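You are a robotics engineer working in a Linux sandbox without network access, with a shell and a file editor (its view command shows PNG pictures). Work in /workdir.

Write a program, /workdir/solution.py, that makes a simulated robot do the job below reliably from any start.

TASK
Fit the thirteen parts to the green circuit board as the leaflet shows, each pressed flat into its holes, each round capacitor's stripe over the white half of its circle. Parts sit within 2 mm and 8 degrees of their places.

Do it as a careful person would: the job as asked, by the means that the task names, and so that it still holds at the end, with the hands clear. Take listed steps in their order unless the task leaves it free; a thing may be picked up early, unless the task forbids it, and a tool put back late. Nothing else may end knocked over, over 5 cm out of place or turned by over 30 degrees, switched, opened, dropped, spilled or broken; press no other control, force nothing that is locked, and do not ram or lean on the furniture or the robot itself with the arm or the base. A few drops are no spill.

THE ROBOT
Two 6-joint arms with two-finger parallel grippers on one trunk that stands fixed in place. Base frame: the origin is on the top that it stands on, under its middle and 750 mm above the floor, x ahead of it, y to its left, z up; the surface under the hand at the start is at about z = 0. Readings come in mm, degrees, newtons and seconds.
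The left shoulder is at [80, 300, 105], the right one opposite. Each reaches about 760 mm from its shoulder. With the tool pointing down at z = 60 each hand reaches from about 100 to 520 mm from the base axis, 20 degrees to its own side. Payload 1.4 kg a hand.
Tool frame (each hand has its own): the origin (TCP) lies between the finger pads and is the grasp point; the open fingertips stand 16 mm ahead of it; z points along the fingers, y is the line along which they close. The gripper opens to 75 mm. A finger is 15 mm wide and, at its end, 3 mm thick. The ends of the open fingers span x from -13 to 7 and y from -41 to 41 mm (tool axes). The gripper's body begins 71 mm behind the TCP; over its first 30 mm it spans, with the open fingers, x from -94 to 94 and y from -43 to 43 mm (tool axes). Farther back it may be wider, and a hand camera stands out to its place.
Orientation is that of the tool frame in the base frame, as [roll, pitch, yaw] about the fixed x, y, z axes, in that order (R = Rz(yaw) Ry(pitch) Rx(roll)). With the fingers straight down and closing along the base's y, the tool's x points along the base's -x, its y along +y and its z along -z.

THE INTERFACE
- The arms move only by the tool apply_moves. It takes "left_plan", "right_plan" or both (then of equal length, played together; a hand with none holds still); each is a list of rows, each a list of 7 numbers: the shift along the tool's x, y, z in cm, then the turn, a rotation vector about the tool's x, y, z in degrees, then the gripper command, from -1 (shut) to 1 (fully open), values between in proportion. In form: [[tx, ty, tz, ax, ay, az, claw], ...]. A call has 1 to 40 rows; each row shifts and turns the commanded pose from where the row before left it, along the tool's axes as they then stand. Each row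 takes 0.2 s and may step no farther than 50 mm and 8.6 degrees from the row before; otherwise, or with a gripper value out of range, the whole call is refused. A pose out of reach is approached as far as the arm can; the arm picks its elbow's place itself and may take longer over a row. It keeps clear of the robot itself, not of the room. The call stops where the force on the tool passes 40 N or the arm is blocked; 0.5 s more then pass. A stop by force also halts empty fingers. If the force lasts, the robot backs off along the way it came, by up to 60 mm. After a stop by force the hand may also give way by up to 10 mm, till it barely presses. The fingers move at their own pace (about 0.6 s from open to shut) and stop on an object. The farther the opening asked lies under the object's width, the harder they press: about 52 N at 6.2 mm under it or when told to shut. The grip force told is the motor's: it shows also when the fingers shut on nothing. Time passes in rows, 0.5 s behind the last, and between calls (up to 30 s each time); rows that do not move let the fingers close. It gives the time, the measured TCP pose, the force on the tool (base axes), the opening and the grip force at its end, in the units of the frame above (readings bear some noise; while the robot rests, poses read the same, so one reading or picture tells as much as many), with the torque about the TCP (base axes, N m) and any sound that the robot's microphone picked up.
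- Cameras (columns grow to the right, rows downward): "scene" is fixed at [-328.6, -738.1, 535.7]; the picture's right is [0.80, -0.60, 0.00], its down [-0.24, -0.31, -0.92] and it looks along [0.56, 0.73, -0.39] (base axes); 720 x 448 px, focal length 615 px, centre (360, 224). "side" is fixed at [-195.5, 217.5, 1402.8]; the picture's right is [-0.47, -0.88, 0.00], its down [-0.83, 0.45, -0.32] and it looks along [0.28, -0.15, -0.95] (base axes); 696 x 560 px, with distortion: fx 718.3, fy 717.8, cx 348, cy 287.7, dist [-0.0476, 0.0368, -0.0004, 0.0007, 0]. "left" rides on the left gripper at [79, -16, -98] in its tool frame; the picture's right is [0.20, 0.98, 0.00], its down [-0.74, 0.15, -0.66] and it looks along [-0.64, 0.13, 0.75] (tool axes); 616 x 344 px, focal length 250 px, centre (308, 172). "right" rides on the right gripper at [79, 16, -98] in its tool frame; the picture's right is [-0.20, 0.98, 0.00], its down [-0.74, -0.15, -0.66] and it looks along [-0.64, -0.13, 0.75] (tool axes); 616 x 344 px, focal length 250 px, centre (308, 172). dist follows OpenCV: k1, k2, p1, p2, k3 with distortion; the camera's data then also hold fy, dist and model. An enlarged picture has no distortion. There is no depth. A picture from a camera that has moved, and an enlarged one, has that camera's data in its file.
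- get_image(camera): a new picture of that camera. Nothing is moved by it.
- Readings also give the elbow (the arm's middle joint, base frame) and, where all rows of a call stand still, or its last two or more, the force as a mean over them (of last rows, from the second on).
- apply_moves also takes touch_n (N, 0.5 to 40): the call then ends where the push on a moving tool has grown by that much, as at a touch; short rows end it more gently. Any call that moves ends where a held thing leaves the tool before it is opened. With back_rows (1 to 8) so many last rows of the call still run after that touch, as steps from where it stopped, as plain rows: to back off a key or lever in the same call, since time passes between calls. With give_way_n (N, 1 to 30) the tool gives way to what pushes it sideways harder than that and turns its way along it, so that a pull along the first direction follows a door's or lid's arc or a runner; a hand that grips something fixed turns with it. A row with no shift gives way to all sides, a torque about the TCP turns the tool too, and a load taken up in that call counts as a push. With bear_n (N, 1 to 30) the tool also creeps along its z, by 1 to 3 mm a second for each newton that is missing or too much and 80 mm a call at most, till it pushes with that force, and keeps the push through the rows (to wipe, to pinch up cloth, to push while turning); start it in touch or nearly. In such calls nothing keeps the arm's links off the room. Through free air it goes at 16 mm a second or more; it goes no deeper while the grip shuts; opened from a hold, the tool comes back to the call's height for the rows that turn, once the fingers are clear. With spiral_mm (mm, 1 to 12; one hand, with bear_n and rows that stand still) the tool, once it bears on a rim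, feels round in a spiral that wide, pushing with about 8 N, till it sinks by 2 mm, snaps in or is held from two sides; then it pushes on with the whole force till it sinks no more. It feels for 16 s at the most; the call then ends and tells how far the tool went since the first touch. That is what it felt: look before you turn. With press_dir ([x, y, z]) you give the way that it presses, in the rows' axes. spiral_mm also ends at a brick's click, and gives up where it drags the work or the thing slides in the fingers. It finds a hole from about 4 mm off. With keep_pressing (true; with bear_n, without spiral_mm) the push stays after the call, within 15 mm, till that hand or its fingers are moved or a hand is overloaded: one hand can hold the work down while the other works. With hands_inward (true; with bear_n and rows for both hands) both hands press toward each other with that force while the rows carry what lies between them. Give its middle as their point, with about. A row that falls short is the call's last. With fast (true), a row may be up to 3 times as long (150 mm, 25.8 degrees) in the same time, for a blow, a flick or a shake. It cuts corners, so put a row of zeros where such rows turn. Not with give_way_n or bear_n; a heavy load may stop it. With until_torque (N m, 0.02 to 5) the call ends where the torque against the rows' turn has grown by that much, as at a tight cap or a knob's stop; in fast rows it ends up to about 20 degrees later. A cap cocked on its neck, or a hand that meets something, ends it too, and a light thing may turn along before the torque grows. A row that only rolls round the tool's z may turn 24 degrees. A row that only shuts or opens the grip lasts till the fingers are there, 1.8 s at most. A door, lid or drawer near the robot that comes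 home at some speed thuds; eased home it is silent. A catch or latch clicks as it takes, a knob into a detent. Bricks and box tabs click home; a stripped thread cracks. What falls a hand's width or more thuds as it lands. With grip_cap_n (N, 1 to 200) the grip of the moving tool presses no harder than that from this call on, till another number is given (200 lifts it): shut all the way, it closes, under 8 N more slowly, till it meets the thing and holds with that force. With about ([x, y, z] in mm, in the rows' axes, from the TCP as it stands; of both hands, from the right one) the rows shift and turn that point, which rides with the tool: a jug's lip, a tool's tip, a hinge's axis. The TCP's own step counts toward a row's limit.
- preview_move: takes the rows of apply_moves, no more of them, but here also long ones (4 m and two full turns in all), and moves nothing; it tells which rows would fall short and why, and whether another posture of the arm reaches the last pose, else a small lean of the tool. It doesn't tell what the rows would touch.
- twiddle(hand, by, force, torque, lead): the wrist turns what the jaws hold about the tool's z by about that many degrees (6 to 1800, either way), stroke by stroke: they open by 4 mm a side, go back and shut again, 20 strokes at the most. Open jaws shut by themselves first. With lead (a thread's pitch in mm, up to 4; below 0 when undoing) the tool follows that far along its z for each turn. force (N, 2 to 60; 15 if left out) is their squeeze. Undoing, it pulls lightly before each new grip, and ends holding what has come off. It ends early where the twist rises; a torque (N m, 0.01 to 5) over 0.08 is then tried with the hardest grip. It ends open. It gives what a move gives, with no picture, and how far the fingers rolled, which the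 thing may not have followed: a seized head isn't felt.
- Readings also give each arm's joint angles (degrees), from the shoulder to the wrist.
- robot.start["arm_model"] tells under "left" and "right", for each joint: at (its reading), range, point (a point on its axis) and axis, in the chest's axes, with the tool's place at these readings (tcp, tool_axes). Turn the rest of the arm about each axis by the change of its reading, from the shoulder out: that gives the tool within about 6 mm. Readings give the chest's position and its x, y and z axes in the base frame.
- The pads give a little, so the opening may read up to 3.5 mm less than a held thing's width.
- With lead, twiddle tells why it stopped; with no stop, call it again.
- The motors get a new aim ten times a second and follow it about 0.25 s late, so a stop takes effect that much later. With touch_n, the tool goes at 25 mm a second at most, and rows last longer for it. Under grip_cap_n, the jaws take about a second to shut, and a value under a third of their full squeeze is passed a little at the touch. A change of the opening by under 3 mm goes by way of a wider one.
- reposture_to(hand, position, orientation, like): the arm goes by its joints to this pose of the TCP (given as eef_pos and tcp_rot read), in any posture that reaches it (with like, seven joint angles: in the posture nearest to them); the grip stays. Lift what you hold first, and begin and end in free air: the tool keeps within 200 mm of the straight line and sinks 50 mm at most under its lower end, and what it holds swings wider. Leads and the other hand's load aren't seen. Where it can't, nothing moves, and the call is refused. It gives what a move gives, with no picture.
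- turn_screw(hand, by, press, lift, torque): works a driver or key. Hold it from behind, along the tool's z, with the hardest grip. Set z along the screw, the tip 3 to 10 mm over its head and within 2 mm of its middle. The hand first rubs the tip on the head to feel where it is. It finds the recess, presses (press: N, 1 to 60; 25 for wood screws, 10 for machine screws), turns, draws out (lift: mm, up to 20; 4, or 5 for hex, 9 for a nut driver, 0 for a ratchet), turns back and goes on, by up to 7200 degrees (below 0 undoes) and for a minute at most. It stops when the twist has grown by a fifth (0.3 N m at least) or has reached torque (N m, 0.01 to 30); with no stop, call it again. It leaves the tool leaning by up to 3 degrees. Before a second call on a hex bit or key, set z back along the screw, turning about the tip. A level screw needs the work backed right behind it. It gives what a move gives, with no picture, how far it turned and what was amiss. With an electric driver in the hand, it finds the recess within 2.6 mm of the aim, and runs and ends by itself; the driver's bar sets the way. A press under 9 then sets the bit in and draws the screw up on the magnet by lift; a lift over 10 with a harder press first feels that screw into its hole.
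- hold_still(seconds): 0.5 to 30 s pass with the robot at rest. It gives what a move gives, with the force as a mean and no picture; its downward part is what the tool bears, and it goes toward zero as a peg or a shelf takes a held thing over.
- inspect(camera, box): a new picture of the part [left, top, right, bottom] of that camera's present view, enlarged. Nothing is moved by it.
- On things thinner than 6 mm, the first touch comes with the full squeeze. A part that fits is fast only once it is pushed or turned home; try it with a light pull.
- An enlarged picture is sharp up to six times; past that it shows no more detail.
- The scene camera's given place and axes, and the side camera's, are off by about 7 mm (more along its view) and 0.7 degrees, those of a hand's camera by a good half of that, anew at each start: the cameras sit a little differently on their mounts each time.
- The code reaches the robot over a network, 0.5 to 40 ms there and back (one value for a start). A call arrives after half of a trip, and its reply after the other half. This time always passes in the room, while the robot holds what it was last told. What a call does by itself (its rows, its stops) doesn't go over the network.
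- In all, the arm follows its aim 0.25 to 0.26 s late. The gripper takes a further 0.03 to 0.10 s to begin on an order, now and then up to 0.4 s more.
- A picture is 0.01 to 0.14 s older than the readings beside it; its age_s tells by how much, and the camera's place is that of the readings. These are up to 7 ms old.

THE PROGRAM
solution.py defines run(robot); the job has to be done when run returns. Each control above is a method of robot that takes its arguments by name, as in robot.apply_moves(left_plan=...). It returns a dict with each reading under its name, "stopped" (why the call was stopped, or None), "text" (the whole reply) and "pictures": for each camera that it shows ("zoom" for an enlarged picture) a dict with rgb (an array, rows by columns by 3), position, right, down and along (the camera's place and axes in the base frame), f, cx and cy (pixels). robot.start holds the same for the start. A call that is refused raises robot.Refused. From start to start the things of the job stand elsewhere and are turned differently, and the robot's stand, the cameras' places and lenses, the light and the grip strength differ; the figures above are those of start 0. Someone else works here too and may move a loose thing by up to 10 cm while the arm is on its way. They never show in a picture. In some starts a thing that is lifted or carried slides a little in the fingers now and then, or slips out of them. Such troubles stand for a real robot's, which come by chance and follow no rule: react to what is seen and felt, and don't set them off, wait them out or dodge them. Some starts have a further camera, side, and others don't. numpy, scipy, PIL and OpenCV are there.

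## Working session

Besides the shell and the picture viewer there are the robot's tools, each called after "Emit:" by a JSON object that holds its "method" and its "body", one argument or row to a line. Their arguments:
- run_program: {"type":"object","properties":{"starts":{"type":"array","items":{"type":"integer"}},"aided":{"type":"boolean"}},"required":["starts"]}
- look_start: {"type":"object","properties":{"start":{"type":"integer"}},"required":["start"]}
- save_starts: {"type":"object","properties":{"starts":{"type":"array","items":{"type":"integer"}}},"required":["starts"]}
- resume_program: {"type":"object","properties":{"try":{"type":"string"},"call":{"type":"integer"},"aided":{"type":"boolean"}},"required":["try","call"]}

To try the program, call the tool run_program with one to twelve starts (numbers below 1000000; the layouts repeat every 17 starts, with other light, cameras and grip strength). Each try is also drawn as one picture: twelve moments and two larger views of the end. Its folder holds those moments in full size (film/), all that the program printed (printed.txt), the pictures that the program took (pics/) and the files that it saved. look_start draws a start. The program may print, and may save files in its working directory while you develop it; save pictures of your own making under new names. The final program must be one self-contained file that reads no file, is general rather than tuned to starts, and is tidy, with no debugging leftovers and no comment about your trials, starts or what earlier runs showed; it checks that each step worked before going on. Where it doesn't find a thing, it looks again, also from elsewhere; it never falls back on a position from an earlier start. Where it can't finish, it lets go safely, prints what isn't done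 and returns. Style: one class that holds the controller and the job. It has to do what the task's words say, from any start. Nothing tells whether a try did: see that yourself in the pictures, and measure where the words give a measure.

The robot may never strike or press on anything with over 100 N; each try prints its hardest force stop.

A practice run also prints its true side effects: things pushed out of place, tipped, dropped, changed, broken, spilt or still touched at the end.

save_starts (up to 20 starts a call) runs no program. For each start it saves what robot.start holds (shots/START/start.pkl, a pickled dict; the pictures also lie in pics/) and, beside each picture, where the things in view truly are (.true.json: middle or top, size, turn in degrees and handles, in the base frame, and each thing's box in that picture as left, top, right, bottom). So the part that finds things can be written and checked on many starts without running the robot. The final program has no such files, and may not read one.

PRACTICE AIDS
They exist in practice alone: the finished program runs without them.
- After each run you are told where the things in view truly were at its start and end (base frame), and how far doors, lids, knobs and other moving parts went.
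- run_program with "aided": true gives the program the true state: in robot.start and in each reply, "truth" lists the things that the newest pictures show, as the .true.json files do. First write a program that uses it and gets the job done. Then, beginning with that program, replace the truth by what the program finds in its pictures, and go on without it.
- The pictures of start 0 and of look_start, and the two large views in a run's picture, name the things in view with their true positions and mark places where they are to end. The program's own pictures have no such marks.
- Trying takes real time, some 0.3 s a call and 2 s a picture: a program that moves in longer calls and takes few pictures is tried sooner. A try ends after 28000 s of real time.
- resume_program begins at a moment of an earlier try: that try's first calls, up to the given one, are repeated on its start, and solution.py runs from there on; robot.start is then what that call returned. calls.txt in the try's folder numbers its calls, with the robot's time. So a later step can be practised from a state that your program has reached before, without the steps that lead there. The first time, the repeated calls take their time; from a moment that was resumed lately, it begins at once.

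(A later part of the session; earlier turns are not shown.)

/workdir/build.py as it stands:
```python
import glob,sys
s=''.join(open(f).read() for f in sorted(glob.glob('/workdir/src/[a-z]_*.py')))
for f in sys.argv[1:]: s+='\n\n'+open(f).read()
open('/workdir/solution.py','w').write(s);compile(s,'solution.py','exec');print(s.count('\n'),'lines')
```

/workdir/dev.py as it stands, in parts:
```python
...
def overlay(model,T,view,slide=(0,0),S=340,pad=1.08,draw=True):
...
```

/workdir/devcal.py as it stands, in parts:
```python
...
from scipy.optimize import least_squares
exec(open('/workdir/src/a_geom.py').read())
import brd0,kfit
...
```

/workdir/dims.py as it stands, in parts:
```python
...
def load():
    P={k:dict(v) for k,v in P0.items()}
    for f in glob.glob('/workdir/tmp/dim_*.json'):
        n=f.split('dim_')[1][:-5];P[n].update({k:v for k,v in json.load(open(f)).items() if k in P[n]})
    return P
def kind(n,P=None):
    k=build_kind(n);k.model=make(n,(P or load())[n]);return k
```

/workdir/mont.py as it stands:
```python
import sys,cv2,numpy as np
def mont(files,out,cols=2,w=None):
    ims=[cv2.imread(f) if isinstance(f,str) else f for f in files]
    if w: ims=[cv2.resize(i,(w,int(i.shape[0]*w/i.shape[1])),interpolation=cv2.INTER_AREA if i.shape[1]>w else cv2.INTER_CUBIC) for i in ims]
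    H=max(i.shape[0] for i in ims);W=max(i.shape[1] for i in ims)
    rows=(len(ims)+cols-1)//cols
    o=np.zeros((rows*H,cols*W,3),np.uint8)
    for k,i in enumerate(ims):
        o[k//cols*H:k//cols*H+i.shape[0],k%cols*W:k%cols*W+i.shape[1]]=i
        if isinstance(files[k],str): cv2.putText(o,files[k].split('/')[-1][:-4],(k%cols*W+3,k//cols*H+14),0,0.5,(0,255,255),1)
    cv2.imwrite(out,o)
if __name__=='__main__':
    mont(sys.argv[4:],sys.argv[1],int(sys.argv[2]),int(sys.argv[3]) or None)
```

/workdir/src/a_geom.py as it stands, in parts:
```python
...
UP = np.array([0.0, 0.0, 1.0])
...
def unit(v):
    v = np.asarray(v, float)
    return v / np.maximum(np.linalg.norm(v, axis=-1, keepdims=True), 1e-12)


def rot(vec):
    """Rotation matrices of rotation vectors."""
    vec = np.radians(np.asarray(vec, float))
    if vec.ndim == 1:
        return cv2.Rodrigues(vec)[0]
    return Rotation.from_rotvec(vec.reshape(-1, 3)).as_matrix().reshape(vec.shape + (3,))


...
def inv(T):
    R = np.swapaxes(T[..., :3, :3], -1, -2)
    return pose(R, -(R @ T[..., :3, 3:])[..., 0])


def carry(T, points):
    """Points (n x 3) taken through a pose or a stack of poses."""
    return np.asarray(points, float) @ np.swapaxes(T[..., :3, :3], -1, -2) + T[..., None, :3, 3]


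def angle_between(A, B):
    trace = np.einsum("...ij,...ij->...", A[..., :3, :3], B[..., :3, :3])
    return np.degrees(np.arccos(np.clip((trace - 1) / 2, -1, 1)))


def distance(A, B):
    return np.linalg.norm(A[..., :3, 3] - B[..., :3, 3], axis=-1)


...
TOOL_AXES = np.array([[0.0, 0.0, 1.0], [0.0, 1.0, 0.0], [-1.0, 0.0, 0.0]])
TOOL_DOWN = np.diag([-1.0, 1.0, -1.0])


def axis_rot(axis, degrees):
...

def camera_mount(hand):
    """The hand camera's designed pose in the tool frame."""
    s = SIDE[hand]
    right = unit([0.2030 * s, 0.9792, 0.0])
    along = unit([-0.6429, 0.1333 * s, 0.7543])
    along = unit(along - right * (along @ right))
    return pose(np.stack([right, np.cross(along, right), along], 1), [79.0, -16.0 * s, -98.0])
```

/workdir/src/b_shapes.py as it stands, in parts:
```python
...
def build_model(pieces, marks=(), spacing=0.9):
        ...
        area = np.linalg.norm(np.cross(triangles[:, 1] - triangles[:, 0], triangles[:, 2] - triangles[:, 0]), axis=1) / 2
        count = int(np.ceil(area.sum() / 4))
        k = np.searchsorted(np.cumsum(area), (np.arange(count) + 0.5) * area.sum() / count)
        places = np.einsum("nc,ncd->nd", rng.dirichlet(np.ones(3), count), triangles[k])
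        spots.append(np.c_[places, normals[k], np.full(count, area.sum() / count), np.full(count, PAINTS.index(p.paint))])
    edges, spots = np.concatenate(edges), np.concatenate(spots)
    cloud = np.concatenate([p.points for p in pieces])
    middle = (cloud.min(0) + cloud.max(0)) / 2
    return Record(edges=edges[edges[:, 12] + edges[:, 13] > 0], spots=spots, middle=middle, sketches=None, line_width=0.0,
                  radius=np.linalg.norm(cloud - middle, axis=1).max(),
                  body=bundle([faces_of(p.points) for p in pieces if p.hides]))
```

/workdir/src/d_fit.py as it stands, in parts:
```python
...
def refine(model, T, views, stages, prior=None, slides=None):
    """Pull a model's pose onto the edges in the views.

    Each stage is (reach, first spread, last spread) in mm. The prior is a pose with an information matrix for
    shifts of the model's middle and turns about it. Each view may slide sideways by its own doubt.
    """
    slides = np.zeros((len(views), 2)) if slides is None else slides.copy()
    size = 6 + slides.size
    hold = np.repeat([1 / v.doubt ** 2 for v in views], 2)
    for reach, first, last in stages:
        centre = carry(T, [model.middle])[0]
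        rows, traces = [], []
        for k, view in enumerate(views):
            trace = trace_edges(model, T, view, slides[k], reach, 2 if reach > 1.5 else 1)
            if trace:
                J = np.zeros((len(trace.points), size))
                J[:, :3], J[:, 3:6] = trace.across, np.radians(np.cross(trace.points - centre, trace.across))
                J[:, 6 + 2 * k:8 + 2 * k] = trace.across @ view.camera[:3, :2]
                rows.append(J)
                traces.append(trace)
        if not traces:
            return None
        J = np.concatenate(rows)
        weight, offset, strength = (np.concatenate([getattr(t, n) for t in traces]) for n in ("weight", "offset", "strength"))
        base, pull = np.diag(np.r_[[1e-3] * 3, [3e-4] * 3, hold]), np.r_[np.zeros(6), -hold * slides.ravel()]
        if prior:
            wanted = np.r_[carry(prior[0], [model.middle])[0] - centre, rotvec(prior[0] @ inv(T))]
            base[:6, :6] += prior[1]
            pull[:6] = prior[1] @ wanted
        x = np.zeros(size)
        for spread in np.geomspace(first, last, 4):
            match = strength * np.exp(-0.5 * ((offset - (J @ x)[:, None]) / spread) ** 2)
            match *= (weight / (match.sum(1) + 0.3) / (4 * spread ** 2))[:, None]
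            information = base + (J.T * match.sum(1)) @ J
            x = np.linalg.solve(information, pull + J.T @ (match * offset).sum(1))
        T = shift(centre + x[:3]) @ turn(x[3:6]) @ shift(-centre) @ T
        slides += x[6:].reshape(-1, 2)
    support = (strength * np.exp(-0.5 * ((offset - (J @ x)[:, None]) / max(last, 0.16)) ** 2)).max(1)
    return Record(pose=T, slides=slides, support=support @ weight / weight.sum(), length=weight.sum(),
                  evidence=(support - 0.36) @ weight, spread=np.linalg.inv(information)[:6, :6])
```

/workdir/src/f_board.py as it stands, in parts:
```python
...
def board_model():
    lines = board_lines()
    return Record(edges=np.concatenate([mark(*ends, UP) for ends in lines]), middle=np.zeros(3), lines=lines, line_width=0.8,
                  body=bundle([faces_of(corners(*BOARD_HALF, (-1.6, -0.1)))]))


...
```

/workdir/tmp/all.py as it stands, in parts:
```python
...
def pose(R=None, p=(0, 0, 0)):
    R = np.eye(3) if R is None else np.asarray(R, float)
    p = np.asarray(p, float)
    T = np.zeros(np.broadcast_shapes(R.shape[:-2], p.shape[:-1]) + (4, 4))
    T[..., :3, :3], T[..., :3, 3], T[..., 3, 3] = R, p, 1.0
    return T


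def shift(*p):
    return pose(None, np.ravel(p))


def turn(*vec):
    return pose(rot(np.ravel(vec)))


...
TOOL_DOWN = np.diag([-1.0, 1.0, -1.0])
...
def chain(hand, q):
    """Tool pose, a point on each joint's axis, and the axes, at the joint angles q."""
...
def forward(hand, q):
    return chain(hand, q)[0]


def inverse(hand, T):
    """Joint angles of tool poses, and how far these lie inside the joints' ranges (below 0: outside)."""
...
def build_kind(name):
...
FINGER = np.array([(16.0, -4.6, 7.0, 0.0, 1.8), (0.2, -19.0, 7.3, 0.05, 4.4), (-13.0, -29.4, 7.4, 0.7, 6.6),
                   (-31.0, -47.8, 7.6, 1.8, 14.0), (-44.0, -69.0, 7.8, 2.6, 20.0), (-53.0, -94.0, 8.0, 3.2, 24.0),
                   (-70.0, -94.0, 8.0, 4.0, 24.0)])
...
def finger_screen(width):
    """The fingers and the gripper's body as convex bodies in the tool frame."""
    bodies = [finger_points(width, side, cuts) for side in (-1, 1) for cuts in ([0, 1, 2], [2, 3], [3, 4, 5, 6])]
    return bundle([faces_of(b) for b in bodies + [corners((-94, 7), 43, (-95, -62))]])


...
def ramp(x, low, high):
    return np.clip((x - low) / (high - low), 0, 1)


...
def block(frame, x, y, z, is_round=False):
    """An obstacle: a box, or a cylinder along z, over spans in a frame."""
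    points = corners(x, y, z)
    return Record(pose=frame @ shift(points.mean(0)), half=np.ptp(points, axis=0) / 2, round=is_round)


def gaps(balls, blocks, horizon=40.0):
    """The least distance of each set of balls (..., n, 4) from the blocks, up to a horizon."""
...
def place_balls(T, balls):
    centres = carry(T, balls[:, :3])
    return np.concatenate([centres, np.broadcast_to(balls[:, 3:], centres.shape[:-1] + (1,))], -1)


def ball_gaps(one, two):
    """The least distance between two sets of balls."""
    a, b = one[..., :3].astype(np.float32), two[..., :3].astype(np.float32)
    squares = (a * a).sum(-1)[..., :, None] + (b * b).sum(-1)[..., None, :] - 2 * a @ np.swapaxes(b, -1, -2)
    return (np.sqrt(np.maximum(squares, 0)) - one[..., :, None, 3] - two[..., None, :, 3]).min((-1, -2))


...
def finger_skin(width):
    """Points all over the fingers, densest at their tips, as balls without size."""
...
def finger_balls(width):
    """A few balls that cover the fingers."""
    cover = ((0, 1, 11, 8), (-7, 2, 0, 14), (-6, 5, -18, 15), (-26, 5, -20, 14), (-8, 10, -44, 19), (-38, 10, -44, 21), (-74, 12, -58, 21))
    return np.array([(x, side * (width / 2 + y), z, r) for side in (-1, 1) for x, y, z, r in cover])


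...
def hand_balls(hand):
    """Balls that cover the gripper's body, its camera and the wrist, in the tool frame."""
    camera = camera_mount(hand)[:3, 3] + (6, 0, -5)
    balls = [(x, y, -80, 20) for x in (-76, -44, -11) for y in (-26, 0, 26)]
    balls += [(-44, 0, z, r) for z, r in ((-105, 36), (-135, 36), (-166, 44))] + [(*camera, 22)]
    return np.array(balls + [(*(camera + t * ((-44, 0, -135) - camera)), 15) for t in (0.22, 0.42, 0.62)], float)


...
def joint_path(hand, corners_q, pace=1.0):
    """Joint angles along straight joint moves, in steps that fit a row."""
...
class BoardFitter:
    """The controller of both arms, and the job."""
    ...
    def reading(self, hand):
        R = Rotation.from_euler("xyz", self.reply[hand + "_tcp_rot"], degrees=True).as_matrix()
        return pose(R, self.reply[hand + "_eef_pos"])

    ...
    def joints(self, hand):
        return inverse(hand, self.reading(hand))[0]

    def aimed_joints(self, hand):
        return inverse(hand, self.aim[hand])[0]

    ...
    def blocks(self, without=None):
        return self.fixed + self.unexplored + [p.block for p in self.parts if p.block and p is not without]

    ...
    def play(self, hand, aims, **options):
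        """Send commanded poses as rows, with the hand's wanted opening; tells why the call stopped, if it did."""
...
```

```bash
cd /workdir && cat > t_st.py <<'E'
from dev import *
for st in (0,23):
    o=pickle.load(open(f'runs/013_start{st}/out.pkl','rb'));print('start',st,'trail',o[0][2]-o[0][1])
    for j in range(6):
        r=[x for x in o[1:] if x[0][0]==j];q=np.array([x[2] for x in r]);a=np.array([x[1] for x in r])
        print(j,'q',' '.join('%.2f'%v for v in q[:,j]-a[0,j]));print('   other drift',np.ptp(q,axis=0))
    A=[];B=[]
    for tag,a,q,T,t,F,M,mf in o:
        T_,pts,ax=chain('left',q);J=np.c_[np.cross(ax,T_[:3,3]-pts)/1000,ax]
        B.append(J@np.r_[F,M]);A.append(q-a)
    A=np.array(A);B=np.array(B)
    for j in range(6):
        c=np.polyfit(A[:,j],B[:,j],1);print('K',j,c,np.std(B[:,j]-np.polyval(c,A[:,j])).round(2))
E
python3 t_st.py
```

```text
start 0 trail [0.53 1.3  0.81 0.92 1.15 1.25]
0 q 0.34 0.35 0.35 0.35 0.48 0.52 0.63 0.66 0.70 0.74 0.70 0.87 0.96 0.95 1.06 1.14 1.21 1.26 1.33 1.60 1.75 1.88 1.88 1.87 1.86 1.85 1.81 1.66 1.66 1.59 1.55 1.54 1.53 1.53 1.50 1.24 1.22 1.15 1.08 0.99 0.93 0.75 0.67 0.37
   other drift [1.54 0.36 0.46 0.28 0.25 0.27]
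1 q 0.67 0.77 0.74 0.83 0.83 0.77 0.81 0.84 0.91 0.92 1.00 1.58 1.63 1.78 1.78 2.29 2.32 2.37 2.98 3.03 3.05 3.11 3.18 3.15 3.10 3.19 3.15 3.13 3.10 3.07 3.05 3.11 3.03 3.02 3.02 2.68 2.65 2.52 1.86 1.79 1.79 1.78 1.14 1.14
   other drift [0.32 2.51 0.38 0.18 0.17 0.24]
2 q 0.06 0.02 0.02 0.07 0.05 0.13 0.43 0.90 0.87 0.96 1.27 1.27 1.56 1.70 1.86 2.00 2.24 2.59 2.68 3.08 3.14 3.17 3.27 3.30 3.26 3.28 3.27 3.22 3.22 3.21 3.22 3.09 3.07 2.89 2.34 2.35 2.36 1.92 1.84 1.59 1.31 1.31 1.16 0.88
   other drift [0.24 0.51 3.28 0.2  0.13 0.19]
3 q 0.10 0.12 0.14 0.17 0.21 0.27 0.31 0.72 0.83 0.83 1.05 1.29 1.67 1.69 1.87 2.09 2.23 2.42 2.72 2.92 2.96 3.24 3.34 3.26 3.20 3.22 3.15 3.17 3.22 3.14 3.07 3.05 3.00 2.85 2.78 2.73 2.56 2.35 2.20 2.13 1.83 1.67 1.59 1.38
   other drift [0.25 0.22 0.95 3.24 0.18 0.19]
4 q 0.15 0.12 0.10 0.22 0.20 0.20 0.20 0.61 0.71 0.69 1.10 1.20 1.49 1.59 1.69 2.20 2.19 2.51 2.71 2.70 3.12 3.21 3.22 3.21 3.19 3.19 3.09 3.07 3.07 2.98 2.97 2.97 2.56 2.35 2.35 2.03 1.84 1.84 1.42 1.21 1.21 0.80 0.70 0.70
   other drift [0.29 0.2  0.39 0.34 3.11 0.17]
5 q 0.17 0.22 0.17 0.27 0.28 0.30 0.30 0.48 0.68 0.86 0.96 1.85 2.03 2.03 2.03 2.03 2.43 2.61 2.84 3.23 3.38 3.45 3.45 3.43 3.43 3.30 3.30 3.31 3.23 3.23 3.25 3.03 3.03 2.75 2.42 2.11 2.03 1.82 1.82 1.45 1.33 1.15 0.86 0.74
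   other drift [0.34 0.23 0.22 0.15 0.53 3.28]
K 0 [0.23 0.01] 0.13
K 1 [0.05 0.13] 0.17
K 2 [0.42 0.04] 0.35
K 3 [ 0.08 -0.09] 0.27
K 4 [ 0.06 -0.04] 0.1
K 5 [ 0.06 -0.  ] 0.04
start 23 trail [0.6  1.31 0.44 1.09 1.1  1.42]
0 q 0.48 0.51 0.48 0.45 0.56 0.56 0.60 0.62 0.65 0.71 0.76 0.81 0.80 0.84 0.84 0.89 0.94 0.94 1.35 1.42 1.43 1.45 1.58 1.58 1.58 1.54 1.52 1.46 1.41 1.37 1.37 1.31 1.26 1.26 1.25 1.25 0.86 0.85 0.85 0.83 0.72 0.30 0.29 0.26
   other drift [1.32 0.5  0.23 0.33 0.38 0.75]
1 q 0.79 0.72 0.72 0.81 0.83 0.82 0.78 0.81 0.84 0.94 0.89 1.08 1.35 1.61 1.74 1.91 2.09 2.40 2.60 2.75 2.83 2.77 2.84 2.84 2.81 2.86 2.87 2.84 2.77 2.76 2.84 2.83 2.79 2.79 2.74 2.70 2.61 2.59 2.09 1.77 1.77 1.72 1.59 1.07
   other drift [0.24 2.15 0.33 0.35 0.22 0.14]
2 q -0.10 -0.10 -0.12 -0.07 0.23 0.28 0.39 0.68 1.08 1.16 1.34 1.36 1.49 2.11 2.15 2.24 2.35 2.44 2.68 2.75 3.08 3.39 3.43 3.44 3.45 3.37 3.37 3.37 3.38 3.33 3.29 3.22 2.80 2.55 2.49 2.24 2.15 1.97 1.89 1.48 1.39 0.98 0.97 0.85
   other drift [0.27 0.56 3.57 0.22 0.22 0.16]
3 q 0.32 0.34 0.39 0.42 0.44 0.46 0.48 0.66 0.68 1.02 1.26 1.31 1.45 1.55 1.76 2.08 2.22 2.41 2.72 2.84 3.05 3.13 3.17 3.24 3.27 3.21 3.21 3.16 3.16 3.16 3.21 3.16 3.10 3.10 3.03 2.59 2.45 2.45 2.09 1.84 1.85 1.65 1.24 1.06
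   other drift [0.19 0.22 0.9  2.95 0.22 0.19]
4 q 0.12 0.15 0.15 0.28 0.28 0.37 0.47 0.48 0.57 1.20 1.42 1.40 1.40 2.02 2.22 2.22 2.22 2.54 2.92 2.93 3.24 3.34 3.34 3.32 3.32 3.31 3.22 3.22 3.19 3.00 2.98 2.88 2.78 2.56 2.35 2.15 1.94 1.64 1.43 1.21 1.21 1.01 0.80 0.70
   other drift [0.27 0.21 0.46 0.42 3.21 0.24]
5 q -0.04 0.01 -0.04 0.00 0.00 0.42 0.44 0.68 0.76 1.11 1.21 1.41 1.68 1.79 2.11 2.39 2.55 2.90 2.99 3.26 3.26 3.76 3.79 3.77 3.71 3.73 3.73 3.64 3.65 3.39 3.29 3.16 2.94 2.63 2.54 2.44 1.95 1.85 1.40 1.37 1.01 0.99 0.71 0.61
   other drift [0.33 0.2  0.34 0.18 0.29 3.83]
K 0 [ 0.28 -0.01] 0.12
K 1 [0.05 0.11] 0.16
K 2 [0.49 0.02] 0.37
K 3 [ 0.08 -0.12] 0.29
K 4 [ 0.07 -0.03] 0.1
K 5 [0.05 0.  ] 0.03
```

```bash
cd /workdir
cat mont.py; ls runs/011_start0/pics | head -8; ls runs/008_start1/pics | wc -l; python3 - <<'E'
import cv2,numpy as np,glob
fs=[sorted(glob.glob(f'/workdir/runs/011_start{k}/pics/*left.png'))[-1] for k in (0,3,4,14,23,27)]
print(fs)
ims=[cv2.imread(f) for f in fs]
cv2.imwrite('/workdir/tmp/m.png',np.vstack([np.hstack(ims[i:i+2]) for i in (0,2,4)]))
E
```

```text
import sys,cv2,numpy as np
def mont(files,out,cols=2,w=None):
    ims=[cv2.imread(f) if isinstance(f,str) else f for f in files]
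    if w: ims=[cv2.resize(i,(w,int(i.shape[0]*w/i.shape[1])),interpolation=cv2.INTER_AREA if i.shape[1]>w else cv2.INTER_CUBIC) for i in ims]
    H=max(i.shape[0] for i in ims);W=max(i.shape[1] for i in ims)
    rows=(len(ims)+cols-1)//cols
    o=np.zeros((rows*H,cols*W,3),np.uint8)
    for k,i in enumerate(ims):
        o[k//cols*H:k//cols*H+i.shape[0],k%cols*W:k%cols*W+i.shape[1]]=i
        if isinstance(files[k],str): cv2.putText(o,files[k].split('/')[-1][:-4],(k%cols*W+3,k//cols*H+14),0,0.5,(0,255,255),1)
    cv2.imwrite(out,o)
if __name__=='__main__':
    mont(sys.argv[4:],sys.argv[1],int(sys.argv[2]),int(sys.argv[3]) or None)
000_left.json
000_left.png
000_right.json
000_right.png
000_scene.json
000_scene.png
000_side.json
000_side.png
254
['/workdir/runs/011_start0/pics/008_left.png', '/workdir/runs/011_start3/pics/008_left.png', '/workdir/runs/011_start4/pics/013_left.png', '/workdir/runs/011_start14/pics/008_left.png', '/workdir/runs/011_start23/pics/008_left.png', '/workdir/runs/011_start27/pics/008_left.png']
```

View /workdir/tmp/m.png

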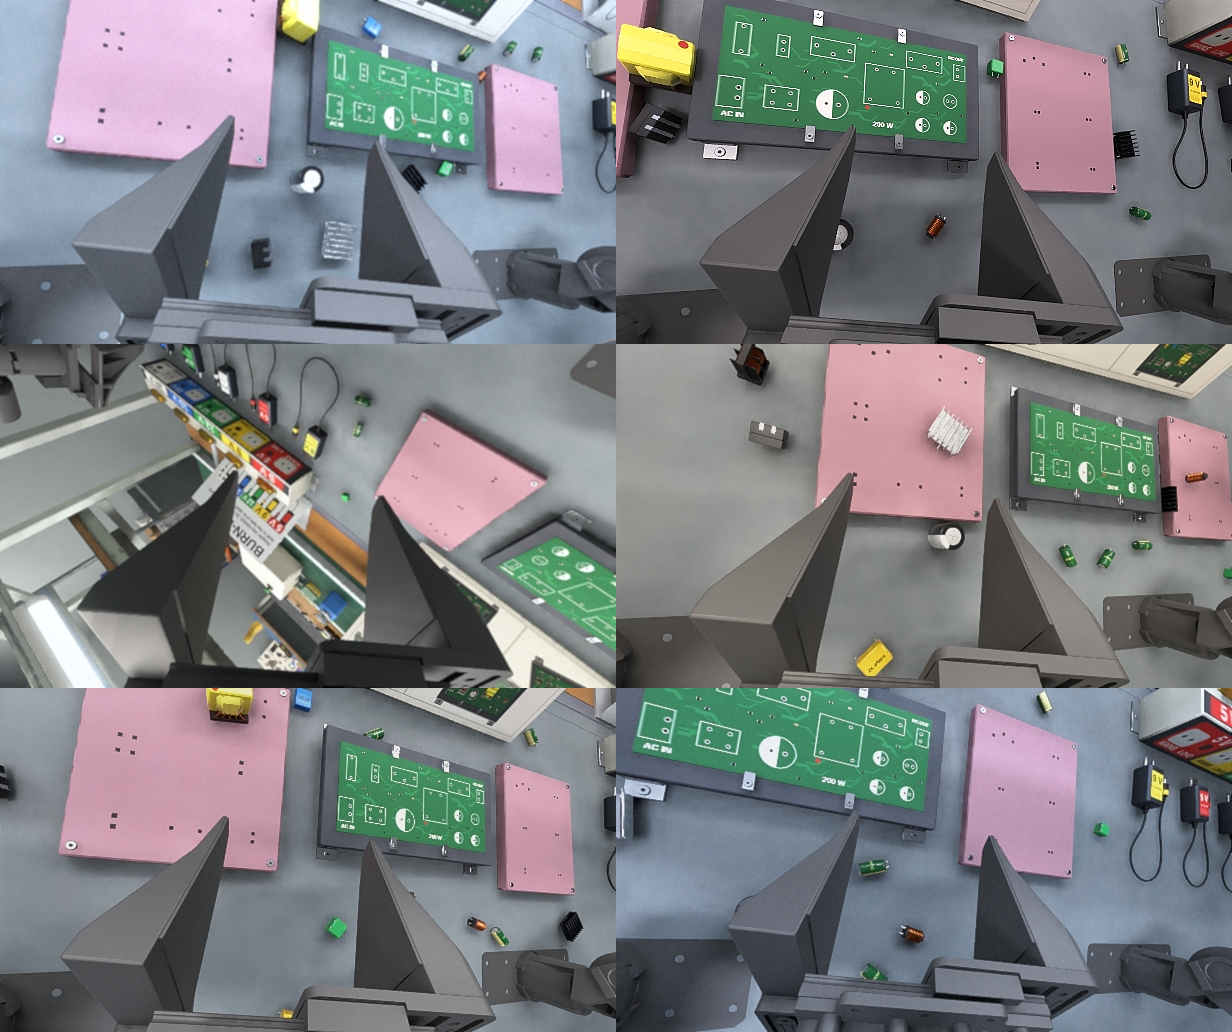

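```bash
cd /workdir && cat > x_stiff.py <<'E'
import pickle
def run(robot):
    c=BoardFitter(robot);out=[];h='left';rng=np.random.default_rng(0)
    c.width[h]=0
    for p,yaw in(([270,440,16],-20),([200,430,16],70)):
        T0=pose(turn(0,0,yaw)[:3,:3]@TOOL_DOWN,p)
        c.play(h,forward(h,joint_path(h,[c.aimed_joints(h),inverse(h,shift(0,0,60)@T0)[0]])))
        c.play(h,forward(h,joint_path(h,[c.aimed_joints(h),inverse(h,shift(0,0,-8)@T0)[0]],.2)))
        q0=inverse(h,shift(0,0,-25)@T0)[0]
        for i in range(30):
            q=q0+rng.uniform(-1,1,6)*[2,2,2,3,3,3]
            st=c.play(h,forward(h,np.array([q]*3)))
            out.append((st,c.aimed_joints(h),c.joints(h),c.reading(h),c.reply['time_s'],c.reply[h+'_wrist_force'],c.reply[h+'_torque'],c.reply.get(h+'_mean force')))
            if st:print(st);break
        c.play(h,forward(h,joint_path(h,[c.aimed_joints(h),inverse(h,shift(0,0,60)@T0)[0]])))
    pickle.dump(out,open('out.pkl','wb'))
E
python3 build.py x_stiff.py
```

```text
1429 lines
```

Emit:
{"method": "run_program", "body": {
  "starts": [0],
  "aided": true
}}

```text
start 0: the program crashed; ended at 5 s after 4 calls; force stops 0; side effects: none; picture: runs/014_start0/film.png
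truly, at the start (base frame, mm): black mains inlet middle [102.0, 91.0, 8.0], turned -80.0 degrees; yellow film capacitor middle [99.0, 155.0, 5.0], turned -158.0 degrees; blue varistor middle [369.0, -25.0, 4.0], turned -114.0 degrees; mains choke middle [331.0, 337.0, 14.0], turned -103.0 degrees; large black capacitor middle [173.0, 55.0, 18.0], turned -27.0 degrees; silver heat sink middle [112.0, 9.0, 7.0], turned 173.0 degrees; yellow transformer middle [338.0, 73.0, 21.0], turned 179.0 degrees; black heat sink middle [177.0, -85.0, 7.0], turned 135.0 degrees; green terminal block middle [201.0, -139.0, 8.0], turned 62.0 degrees; copper rod coil middle [345.0, -215.0, 7.0], turned -133.0 degrees; small green capacitor middle [374.0, -186.0, 6.0], turned -131.0 degrees; small green capacitor middle [412.0, -289.0, 6.0], turned 53.0 degrees; small green capacitor middle [421.0, -360.0, 6.0], turned 65.0 degrees; small spares box middle [445.0, 299.0, 51.0], turned -91.0 degrees; small spares box middle [448.0, 235.0, 51.0], turned -90.0 degrees; small spares box middle [451.0, 363.0, 51.0], turned -92.0 degrees
truly, at the end (base frame, mm): black mains inlet middle [102.0, 91.0, 8.0], turned -80.0 degrees; yellow film capacitor middle [99.0, 155.0, 5.0], turned -158.0 degrees; blue varistor middle [369.0, -25.0, 4.0], turned -114.0 degrees; mains choke middle [331.0, 337.0, 14.0], turned -103.0 degrees; large black capacitor middle [173.0, 55.0, 18.0], turned -27.0 degrees; silver heat sink middle [112.0, 9.0, 7.0], turned 173.0 degrees; yellow transformer middle [338.0, 73.0, 21.0], turned 179.0 degrees; black heat sink middle [177.0, -85.0, 7.0], turned 135.0 degrees; green terminal block middle [201.0, -139.0, 8.0], turned 62.0 degrees; copper rod coil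 middle [345.0, -215.0, 7.0], turned -133.0 degrees; small green capacitor middle [374.0, -186.0, 6.0], turned -131.0 degrees; small green capacitor middle [412.0, -289.0, 6.0], turned 53.0 degrees; small green capacitor middle [421.0, -360.0, 6.0], turned 65.0 degrees; small spares box middle [445.0, 427.0, 17.0], turned -90.0 degrees; small spares box middle [448.0, 427.0, 51.0], turned -88.0 degrees; small spares box middle [445.0, 491.0, 51.0], turned -89.0 degrees
Traceback (most recent call last):
  File "solution.py", line 1425, in run
    st=c.play(h,forward(h,np.array([q]*3)))
  File "solution.py", line 1299, in play
    self.reply = self.robot.apply_moves(**{hand + "_plan": [row + [claw] for row in steps.tolist()]}, **options)
                 ~~~~~~~~~~~~~~~~~~~~~~^^^^^^^^^^^^^^^^^^^^^^^^^^^^^^^^^^^^^^^^^^^^^^^^^^^^^^^^^^^^^^^^^^^^^^^^^
Refused: row 1 steps farther than a row can; nothing moved
```

```bash
cd /workdir && cat > t_st.py <<'E'
from dev import *
o=pickle.load(open(f'runs/014_start0/out.pkl','rb'))
A=[];B=[]
for tag,a,q,T,t,F,M,mf in o:
    T_,pts,ax=chain('left',q);J=np.c_[np.cross(ax,T_[:3,3]-pts)/1000,ax]
    B.append(J@np.r_[F,M]);A.append(q-a)
A=np.array(A);B=np.array(B)
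for j in range(6):
    c=np.polyfit(A[:,j],B[:,j],1);print('K',j,c,np.std(B[:,j]-np.polyval(c,A[:,j])).round(2),A[:,j].min(),A[:,j].max())
for x in o[:8]:print(x[2]-x[1],x[3][:3,3],x[5],x[6],x[7])
E
python3 t_st.py
cat > t_ins2.py <<'E'
from dev import *
V=pickle.load(open(f'runs/012_start0/views.pkl','rb'));K={n:build_kind(n) for n in('large capacitor','choke','inlet')}
ims=[]
for name,ks in(('large capacitor',(5,6,8)),('choke',(2,6,-1)),('inlet',(2,5,-1))):
    vs=[v for v in V if v.tag==('peck',name)]
    for k in ks:
        v=vs[k];v.tones=None;ims.append(overlay(K[name].model,v.part,v,S=440,pad=1.15))
mont(ims,'tmp/m.png',3)
E
python3 t_ins2.py
```

```text
Traceback (most recent call last):
  File "/workdir/t_st.py", line 2, in <module>
    o=pickle.load(open(f'runs/014_start0/out.pkl','rb'))
                  ~~~~^^^^^^^^^^^^^^^^^^^^^^^^^^^^^^^^^
FileNotFoundError: [Errno 2] No such file or directory: 'runs/014_start0/out.pkl'
```

View /workdir/tmp/m.png

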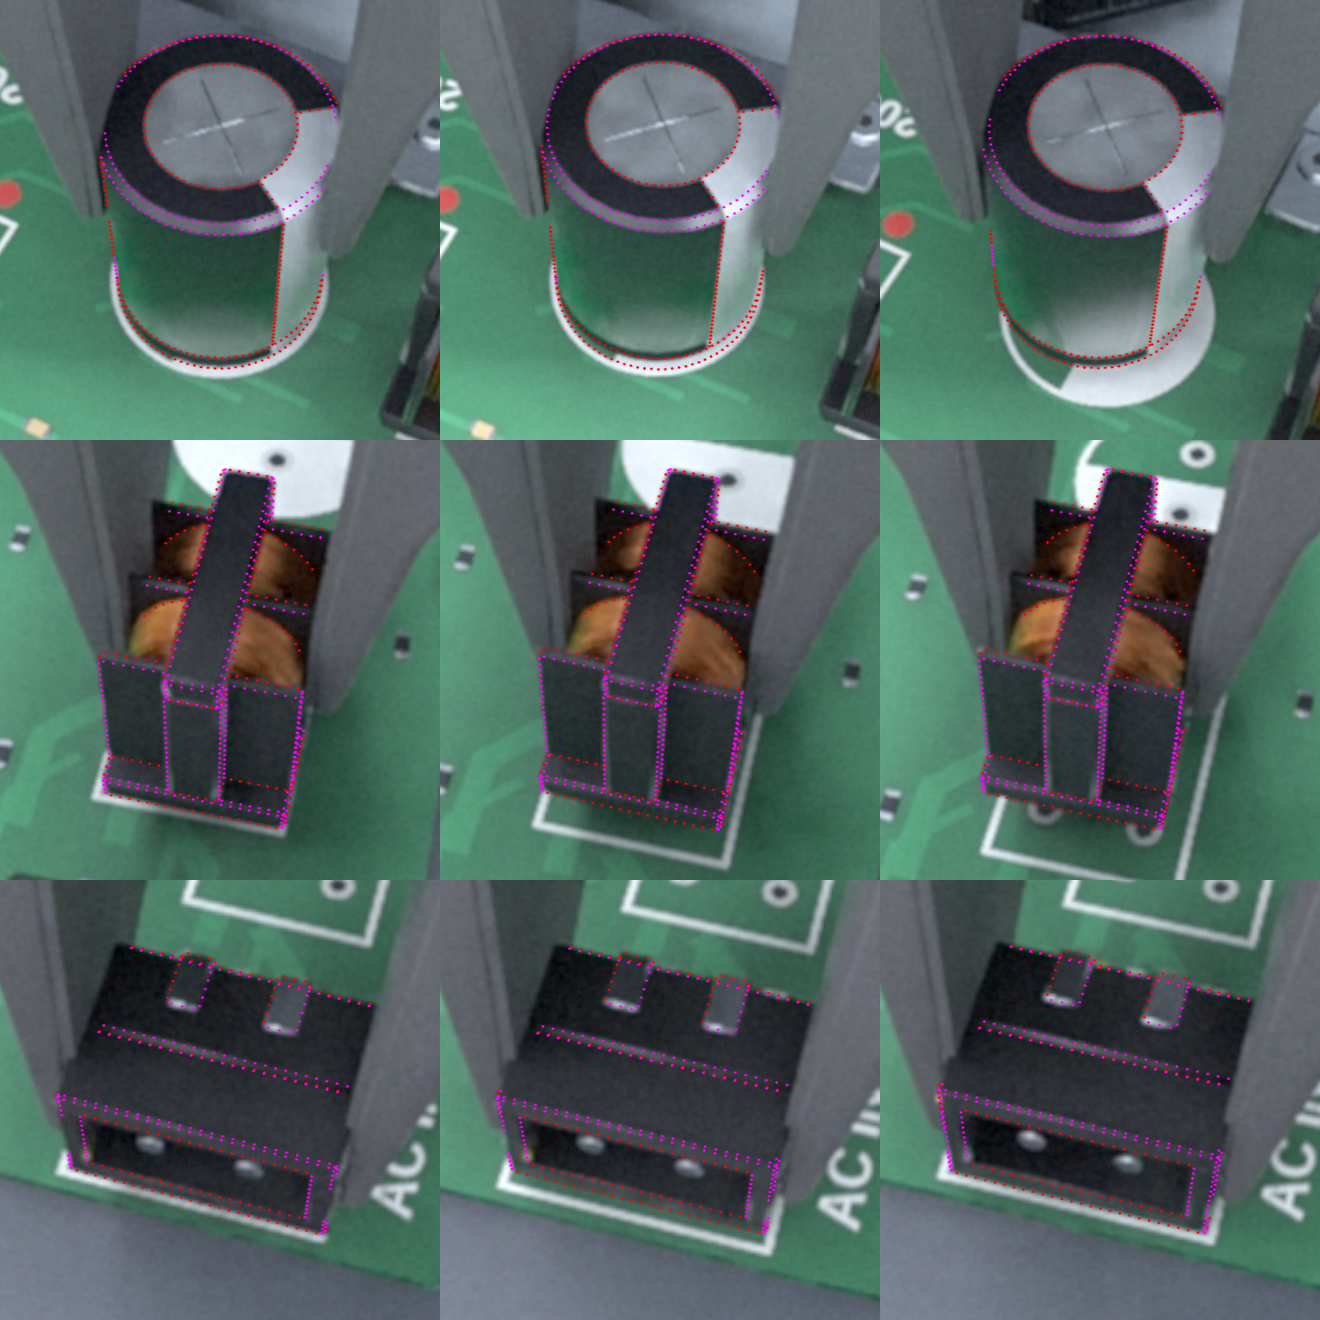

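```bash
cd /workdir && sed -i 's/st=c.play(h,forward(h,np.array(\[q\]\*3)))/st=c.play(h,forward(h,joint_path(h,[c.aimed_joints(h),q,q,q])))/' x_stiff.py && python3 build.py x_stiff.py
```

```text
1429 lines
```

Emit:
{"method": "run_program", "body": {
  "starts": [0],
  "aided": true
}}

```text
start 0: the program ran to its end; ended at 81 s after 66 calls; force stops 0; side effects: none; picture: runs/015_start0/film.png
truly, at the start (base frame, mm): black mains inlet middle [102.0, 91.0, 8.0], turned -80.0 degrees; yellow film capacitor middle [99.0, 155.0, 5.0], turned -158.0 degrees; blue varistor middle [369.0, -25.0, 4.0], turned -114.0 degrees; mains choke middle [331.0, 337.0, 14.0], turned -103.0 degrees; large black capacitor middle [173.0, 55.0, 18.0], turned -27.0 degrees; silver heat sink middle [112.0, 9.0, 7.0], turned 173.0 degrees; yellow transformer middle [338.0, 73.0, 21.0], turned 179.0 degrees; black heat sink middle [177.0, -85.0, 7.0], turned 135.0 degrees; green terminal block middle [201.0, -139.0, 8.0], turned 62.0 degrees; copper rod coil middle [345.0, -215.0, 7.0], turned -133.0 degrees; small green capacitor middle [374.0, -186.0, 6.0], turned -131.0 degrees; small green capacitor middle [412.0, -289.0, 6.0], turned 53.0 degrees; small green capacitor middle [421.0, -360.0, 6.0], turned 65.0 degrees; small spares box middle [445.0, 299.0, 51.0], turned -91.0 degrees; small spares box middle [448.0, 235.0, 51.0], turned -90.0 degrees; small spares box middle [451.0, 363.0, 51.0], turned -92.0 degrees
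truly, at the end (base frame, mm): black mains inlet middle [102.0, 91.0, 8.0], turned -80.0 degrees; yellow film capacitor middle [99.0, 155.0, 5.0], turned -158.0 degrees; blue varistor middle [369.0, -25.0, 4.0], turned -114.0 degrees; mains choke middle [331.0, 337.0, 14.0], turned -103.0 degrees; large black capacitor middle [173.0, 55.0, 18.0], turned -27.0 degrees; silver heat sink middle [112.0, 9.0, 7.0], turned 173.0 degrees; yellow transformer middle [338.0, 73.0, 21.0], turned 179.0 degrees; black heat sink middle [177.0, -85.0, 7.0], turned 135.0 degrees; green terminal block middle [201.0, -139.0, 8.0], turned 62.0 degrees; copper rod coil middle [345.0, -215.0, 7.0], turned -133.0 degrees; small green capacitor middle [374.0, -186.0, 6.0], turned -131.0 degrees; small green capacitor middle [412.0, -289.0, 6.0], turned 53.0 degrees; small green capacitor middle [421.0, -360.0, 6.0], turned 65.0 degrees; small spares box middle [448.0, 427.0, 51.0], turned -88.0 degrees; small spares box middle [445.0, 427.0, 17.0], turned -90.0 degrees; small spares box middle [445.0, 491.0, 51.0], turned -89.0 degrees
```

```bash
cd /workdir && sed -i 's/014_/015_/' t_st.py && python3 t_st.py
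```

```text
K 0 [0.93 0.01] 0.33 -1.0384362704779875 1.94998796057126
K 1 [ 1.09 -0.92] 0.65 -4.634992606880168 -1.888262112530895
K 2 [ 1.22 -0.49] 0.33 -5.001839398515102 -0.2291422626910986
K 3 [0.1  0.47] 0.36 1.482890230736544 9.411439976871094
K 4 [ 0.16 -0.01] 0.22 -2.193532799081325 3.854898859787852
K 5 [0.11 0.  ] 0.09 -2.6968584205471267 3.3073228446350313
[-0.05 -1.92 -1.15  8.23 -1.38 -0.18] [271.4 438.5  15.4] [-1.1, -2.9, 13.4] [-0.15, -0.01, -0.08] [-1.65, -2.3, 11.97]
[ 0.27 -3.73 -2.97  3.11 -1.32  1.98] [270.1 439.1  14.9] [1.6, -3.6, 21.7] [-0.11, -0.27, 0.08] [1.87, -3.55, 21.84]
[ 0.26 -2.34 -2.17  5.88 -0.31 -0.19] [270.8 438.2  15.1] [1.0, -1.6, 18.0] [-0.2, -0.07, -0.12] [1.05, -1.36, 18.27]
[ 1.22 -2.86 -0.68  7.28 -0.46  0.04] [270.8 439.6  15.2] [-2.8, -7.1, 16.2] [-0.04, 0.01, -0.07] [-3.27, -6.61, 16.08]
[ 0.49 -3.42 -3.61  1.48  0.01  0.14] [269.6 438.2  14.8] [2.6, -1.8, 19.9] [-0.07, 0.09, 0.08] [3.85, -1.44, 20.46]
[ 0.34 -2.95 -0.76  3.49  0.76  1.82] [271.2 437.8  15. ] [-2.0, -3.8, 14.6] [-0.03, -0.12, 0.03] [-2.07, -3.25, 14.97]
[ 0.98 -4.63 -3.49  5.53  0.56  1.79] [268.2 437.4  12.1] [1.3, -3.9, 28.7] [-0.11, -0.12, 0.04] [1.16, -3.87, 26.79]
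[ 0.58 -2.64 -1.83  2.57  2.41  0.12] [270.8 437.7  14.7] [-1.9, -0.2, 15.0] [0.0, -0.15, -0.06] [-1.01, -1.66, 16.46]
```

```bash
cd /workdir && python3 - <<'E'
import re
def sub(f,a,b,n=1):
    s=open(f).read();assert s.count(a)>=1,(f,a);open(f,'w').write(s.replace(a,b) if n==0 else s.replace(a,b,n))
f='src/d_fit.py'
sub(f,'''    shifts of the model's middle and turns about it. Each view may slide sideways by its own doubt.
    """
    slides = np.zeros((len(views), 2)) if slides is None else slides.copy()
    size = 6 + slides.size
    hold = np.repeat([1 / v.doubt ** 2 for v in views], 2)
''','''    shifts of the model's middle and turns about it. Each view may slide sideways by its own doubt, and the model
    may swell by some percent, as its seen size tells little about its distance.
    """
    slides = np.zeros((len(views), 2)) if slides is None else slides.copy()
    x = np.zeros(7 + slides.size)
    hold = np.repeat([1 / v.doubt ** 2 for v in views], 2)
''')
sub(f,'J = np.zeros((len(trace.points), size))','J = np.zeros((len(trace.points), len(x)))')
sub(f,'''= trace.across @ view.camera[:3, :2]
''','''= trace.across @ view.camera[:3, :2]
                J[:, -1] = (trace.across * (trace.points - centre)).sum(1) / 100
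''')
sub(f,'''np.diag(np.r_[[1e-3] * 3, [3e-4] * 3, hold]), np.r_[np.zeros(6), -hold * slides.ravel()]''','''np.diag(np.r_[[1e-3] * 3, [3e-4] * 3, hold, model.swell ** -2]), np.r_[np.zeros(6), -hold * slides.ravel(), 0]''')
sub(f,'        x = np.zeros(size)\n','        x[:-1] = 0\n')
sub(f,'slides += x[6:].reshape(-1, 2)','slides += x[6:-1].reshape(-1, 2)')
sub(f,'return Record(pose=T, slides=slides,','return Record(pose=T, slides=slides, swell=x[-1],')
sub('src/b_shapes.py','sketches=None, line_width=0.0,','sketches=None, line_width=0.0, swell=1.2,')
sub('src/f_board.py','lines=lines, line_width=0.8,','lines=lines, line_width=0.8, swell=1e-3,')
sub('src/a_geom.py','''TOOL_DOWN = np.diag([-1.0, 1.0, -1.0])
''','''TOOL_DOWN = np.diag([-1.0, 1.0, -1.0])
STIFFNESS = np.array([1.3, 1.3, 1.3, 0.17, 0.17, 0.17])
''')
sub('src/a_geom.py','''def camera_mount(hand):''','''def push_leads(hand, q, point, force):
    """How far the soft joints' commands must lead for a point of the tool frame to push with a force."""
    T, points, axes = chain(hand, q)
    return np.cross(axes, carry(T, [point]) - points) @ force / 1000 / STIFFNESS


def camera_mount(hand):''')
E
cat > src/i_grasps.py <<'E'


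# ---------------------------------------------------------------- grasps, as tool poses in a part's frame

TIP = FINGER[0, 0]
TIP_MIDDLE = FINGER[0, 1:3].mean()


def grasp_width(kind, G):
    return np.full(G.shape[:-2], kind.size[0]) if kind.round else kind.size[np.argmax(np.abs(G[..., :3, 1]), -1)]


def grasps(kind, P, lean):
    """The grasps of a part at the pose P in which the tool leans by so many degrees at most."""
    up = P[2, :3]
    azimuths = np.degrees(np.arctan2(up[1], up[0])) + np.arange(0, 360, 15) if kind.round else np.arange(0, 360, 90)
    R = (axis_rot(2, azimuths - 90)[:, None] @ TOOL_DOWN @ axis_rot(1, np.arange(-180, 180, 10))).reshape(-1, 3, 3)
    R = R[(R[:, :, 2] @ up < -np.cos(np.radians(lean))) & (np.abs(R[:, :, 1] @ up) < (0.3 if kind.round else 0.55))]
    k, side, depth = (a.ravel() for a in np.meshgrid(np.arange(len(R)), np.arange(-14, 15, 2.0), (7, 8.5, 10, 11.5, 13, 16, 20)))
    near = ((kind.body - kind.centre) @ R)[..., 2].min(1)
    G = pose(R[k], kind.centre + np.einsum("nij,nj->ni", R[k], np.c_[side - TIP_MIDDLE, 0 * side, near[k] + depth - TIP]))
    return G[(np.abs(G[:, 2, 2]) < 0.7) | (np.abs(side) <= 4 + depth * np.abs(G[:, 2, 0]))]


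def pad_cover(kind, G):
    """The area (mm2) by which a finger's pad lies on the part, and how far that area's middle is off the part's axis."""
    steps = (np.arange(12) + 0.5) / 12
    across = unit(np.cross(G[:, :3, 1], UP))
    breadth = np.full(len(G), 5.0) if kind.round else np.abs(across) @ kind.size
    a, z = (m.ravel() for m in np.meshgrid(steps - 0.5, steps * kind.size[2]))
    spots = (across * breadth[:, None])[:, None] * a[:, None] + UP * z[:, None]
    x, _, z = np.moveaxis((spots - G[:, None, :3, 3]) @ G[:, :3, :3], -1, 0)
    inside = np.minimum.reduce([TIP - z, z + 8, FINGER[0, 2] - x, (x - np.interp(-z, -FINGER[:, 0], FINGER[:, 1])) * 0.7])
    under = ramp(inside, -0.5, 2.0)
    return under.mean(1) * breadth * kind.size[2] * (2 if kind.round else 1), under @ a * breadth / np.maximum(under.sum(1), 1e-6)


def shortfall(value, least, good):
    """A cost that is 0 from a good value on, 1 at the least value and endless below it."""
    return np.where(value < least, np.inf, ramp(value, good, least) ** 2)


def hold_cost(kind, G):
    """How poorly grasps hold a part."""
    area, off = pad_cover(kind, G)
    return 3 * shortfall(area, 16, 12 * kind.size.prod() ** (1 / 3) - 90) + (off / (1.5 if kind.round else 7)) ** 2


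def squared(kind, grip):
    """A part's pose in the tool frame once the pads have centred it and laid themselves flat on it."""
    R = grip[:3, :3]
    normal = unit(R[:, :2] @ R[1, :2]) if kind.round else R[:, np.argmax(np.abs(R[1]))]
    centre = carry(grip, [kind.centre])[0]
    R = rot(np.degrees(np.arcsin(np.cross(normal * np.sign(normal[1]), (0, 1, 0))))) @ R
    return pose(R, centre * (1, 0, 1) - R @ kind.centre)


def part_block(kind, T):
    half = kind.size / 2
    return block(T, half[0], half[1], (0, kind.size[2]), kind.round)


def skin_gaps(T, widths, blocks):
    """How far the fingers, at each pose and opening, stay from the blocks."""
    least, widths = np.empty(len(T)), np.round(widths + np.zeros(len(T)))
    for width in np.unique(widths):
        least[widths == width] = gaps(place_balls(T[widths == width], finger_skin(width)), blocks, 12.0)
    return least


def hand_gaps(one, one_width, two, two_width, D):
    """The gap between two grippers' fingers and that between their bodies, with the second at poses D in the first's frame."""
    least = []
    for width, other, T in ((one_width, two_width, D), (two_width, one_width, inv(D))):
        pack, skin = finger_screen(round(width)), finger_skin(round(other))
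        points = carry(T, skin[skin[:, 2] > -25, :3]).astype(np.float32)
        heights = points @ pack.planes[:, :3].T + pack.planes[:, 3]
        least.append(np.maximum.reduceat(heights, pack.first, axis=-1).min((1, 2)))
    rear = [finger_balls(width)[finger_balls(width)[:, 2] < -30] for width in (one_width, two_width)]
    bodies = ball_gaps(np.r_[hand_balls(one), rear[0]], place_balls(D, np.r_[hand_balls(two), rear[1]]))
    return np.minimum(*least), bodies


def varied(G, cost, count):
    """The cheapest grasps that differ from each other by more than a small shift along the fingers."""
    order, chosen = np.argsort(cost)[:np.isfinite(cost).sum()], []
    while len(order) and len(chosen) < count:
        chosen.append(order[0])
        apart = carry(inv(G[order[0]]), G[order, :3, 3]) / (1.0, 1.0, 4.0)
        order = order[(np.linalg.norm(apart, axis=1) > 1.5) | (angle_between(G[order], G[order[0]]) > 12)]
    return np.array(chosen, int)


def doubts(R, shifts, turns):
    """The covariance of a pose that may shift along and turn about the axes R by these spreads."""
    R = np.kron(np.eye(2), R[:3, :3])
    return R @ np.diag(np.r_[shifts, turns] ** 2.0) @ R.T


def belief(T, covariance):
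    return T, np.linalg.inv(covariance)
E
```

```text
(no output)
```

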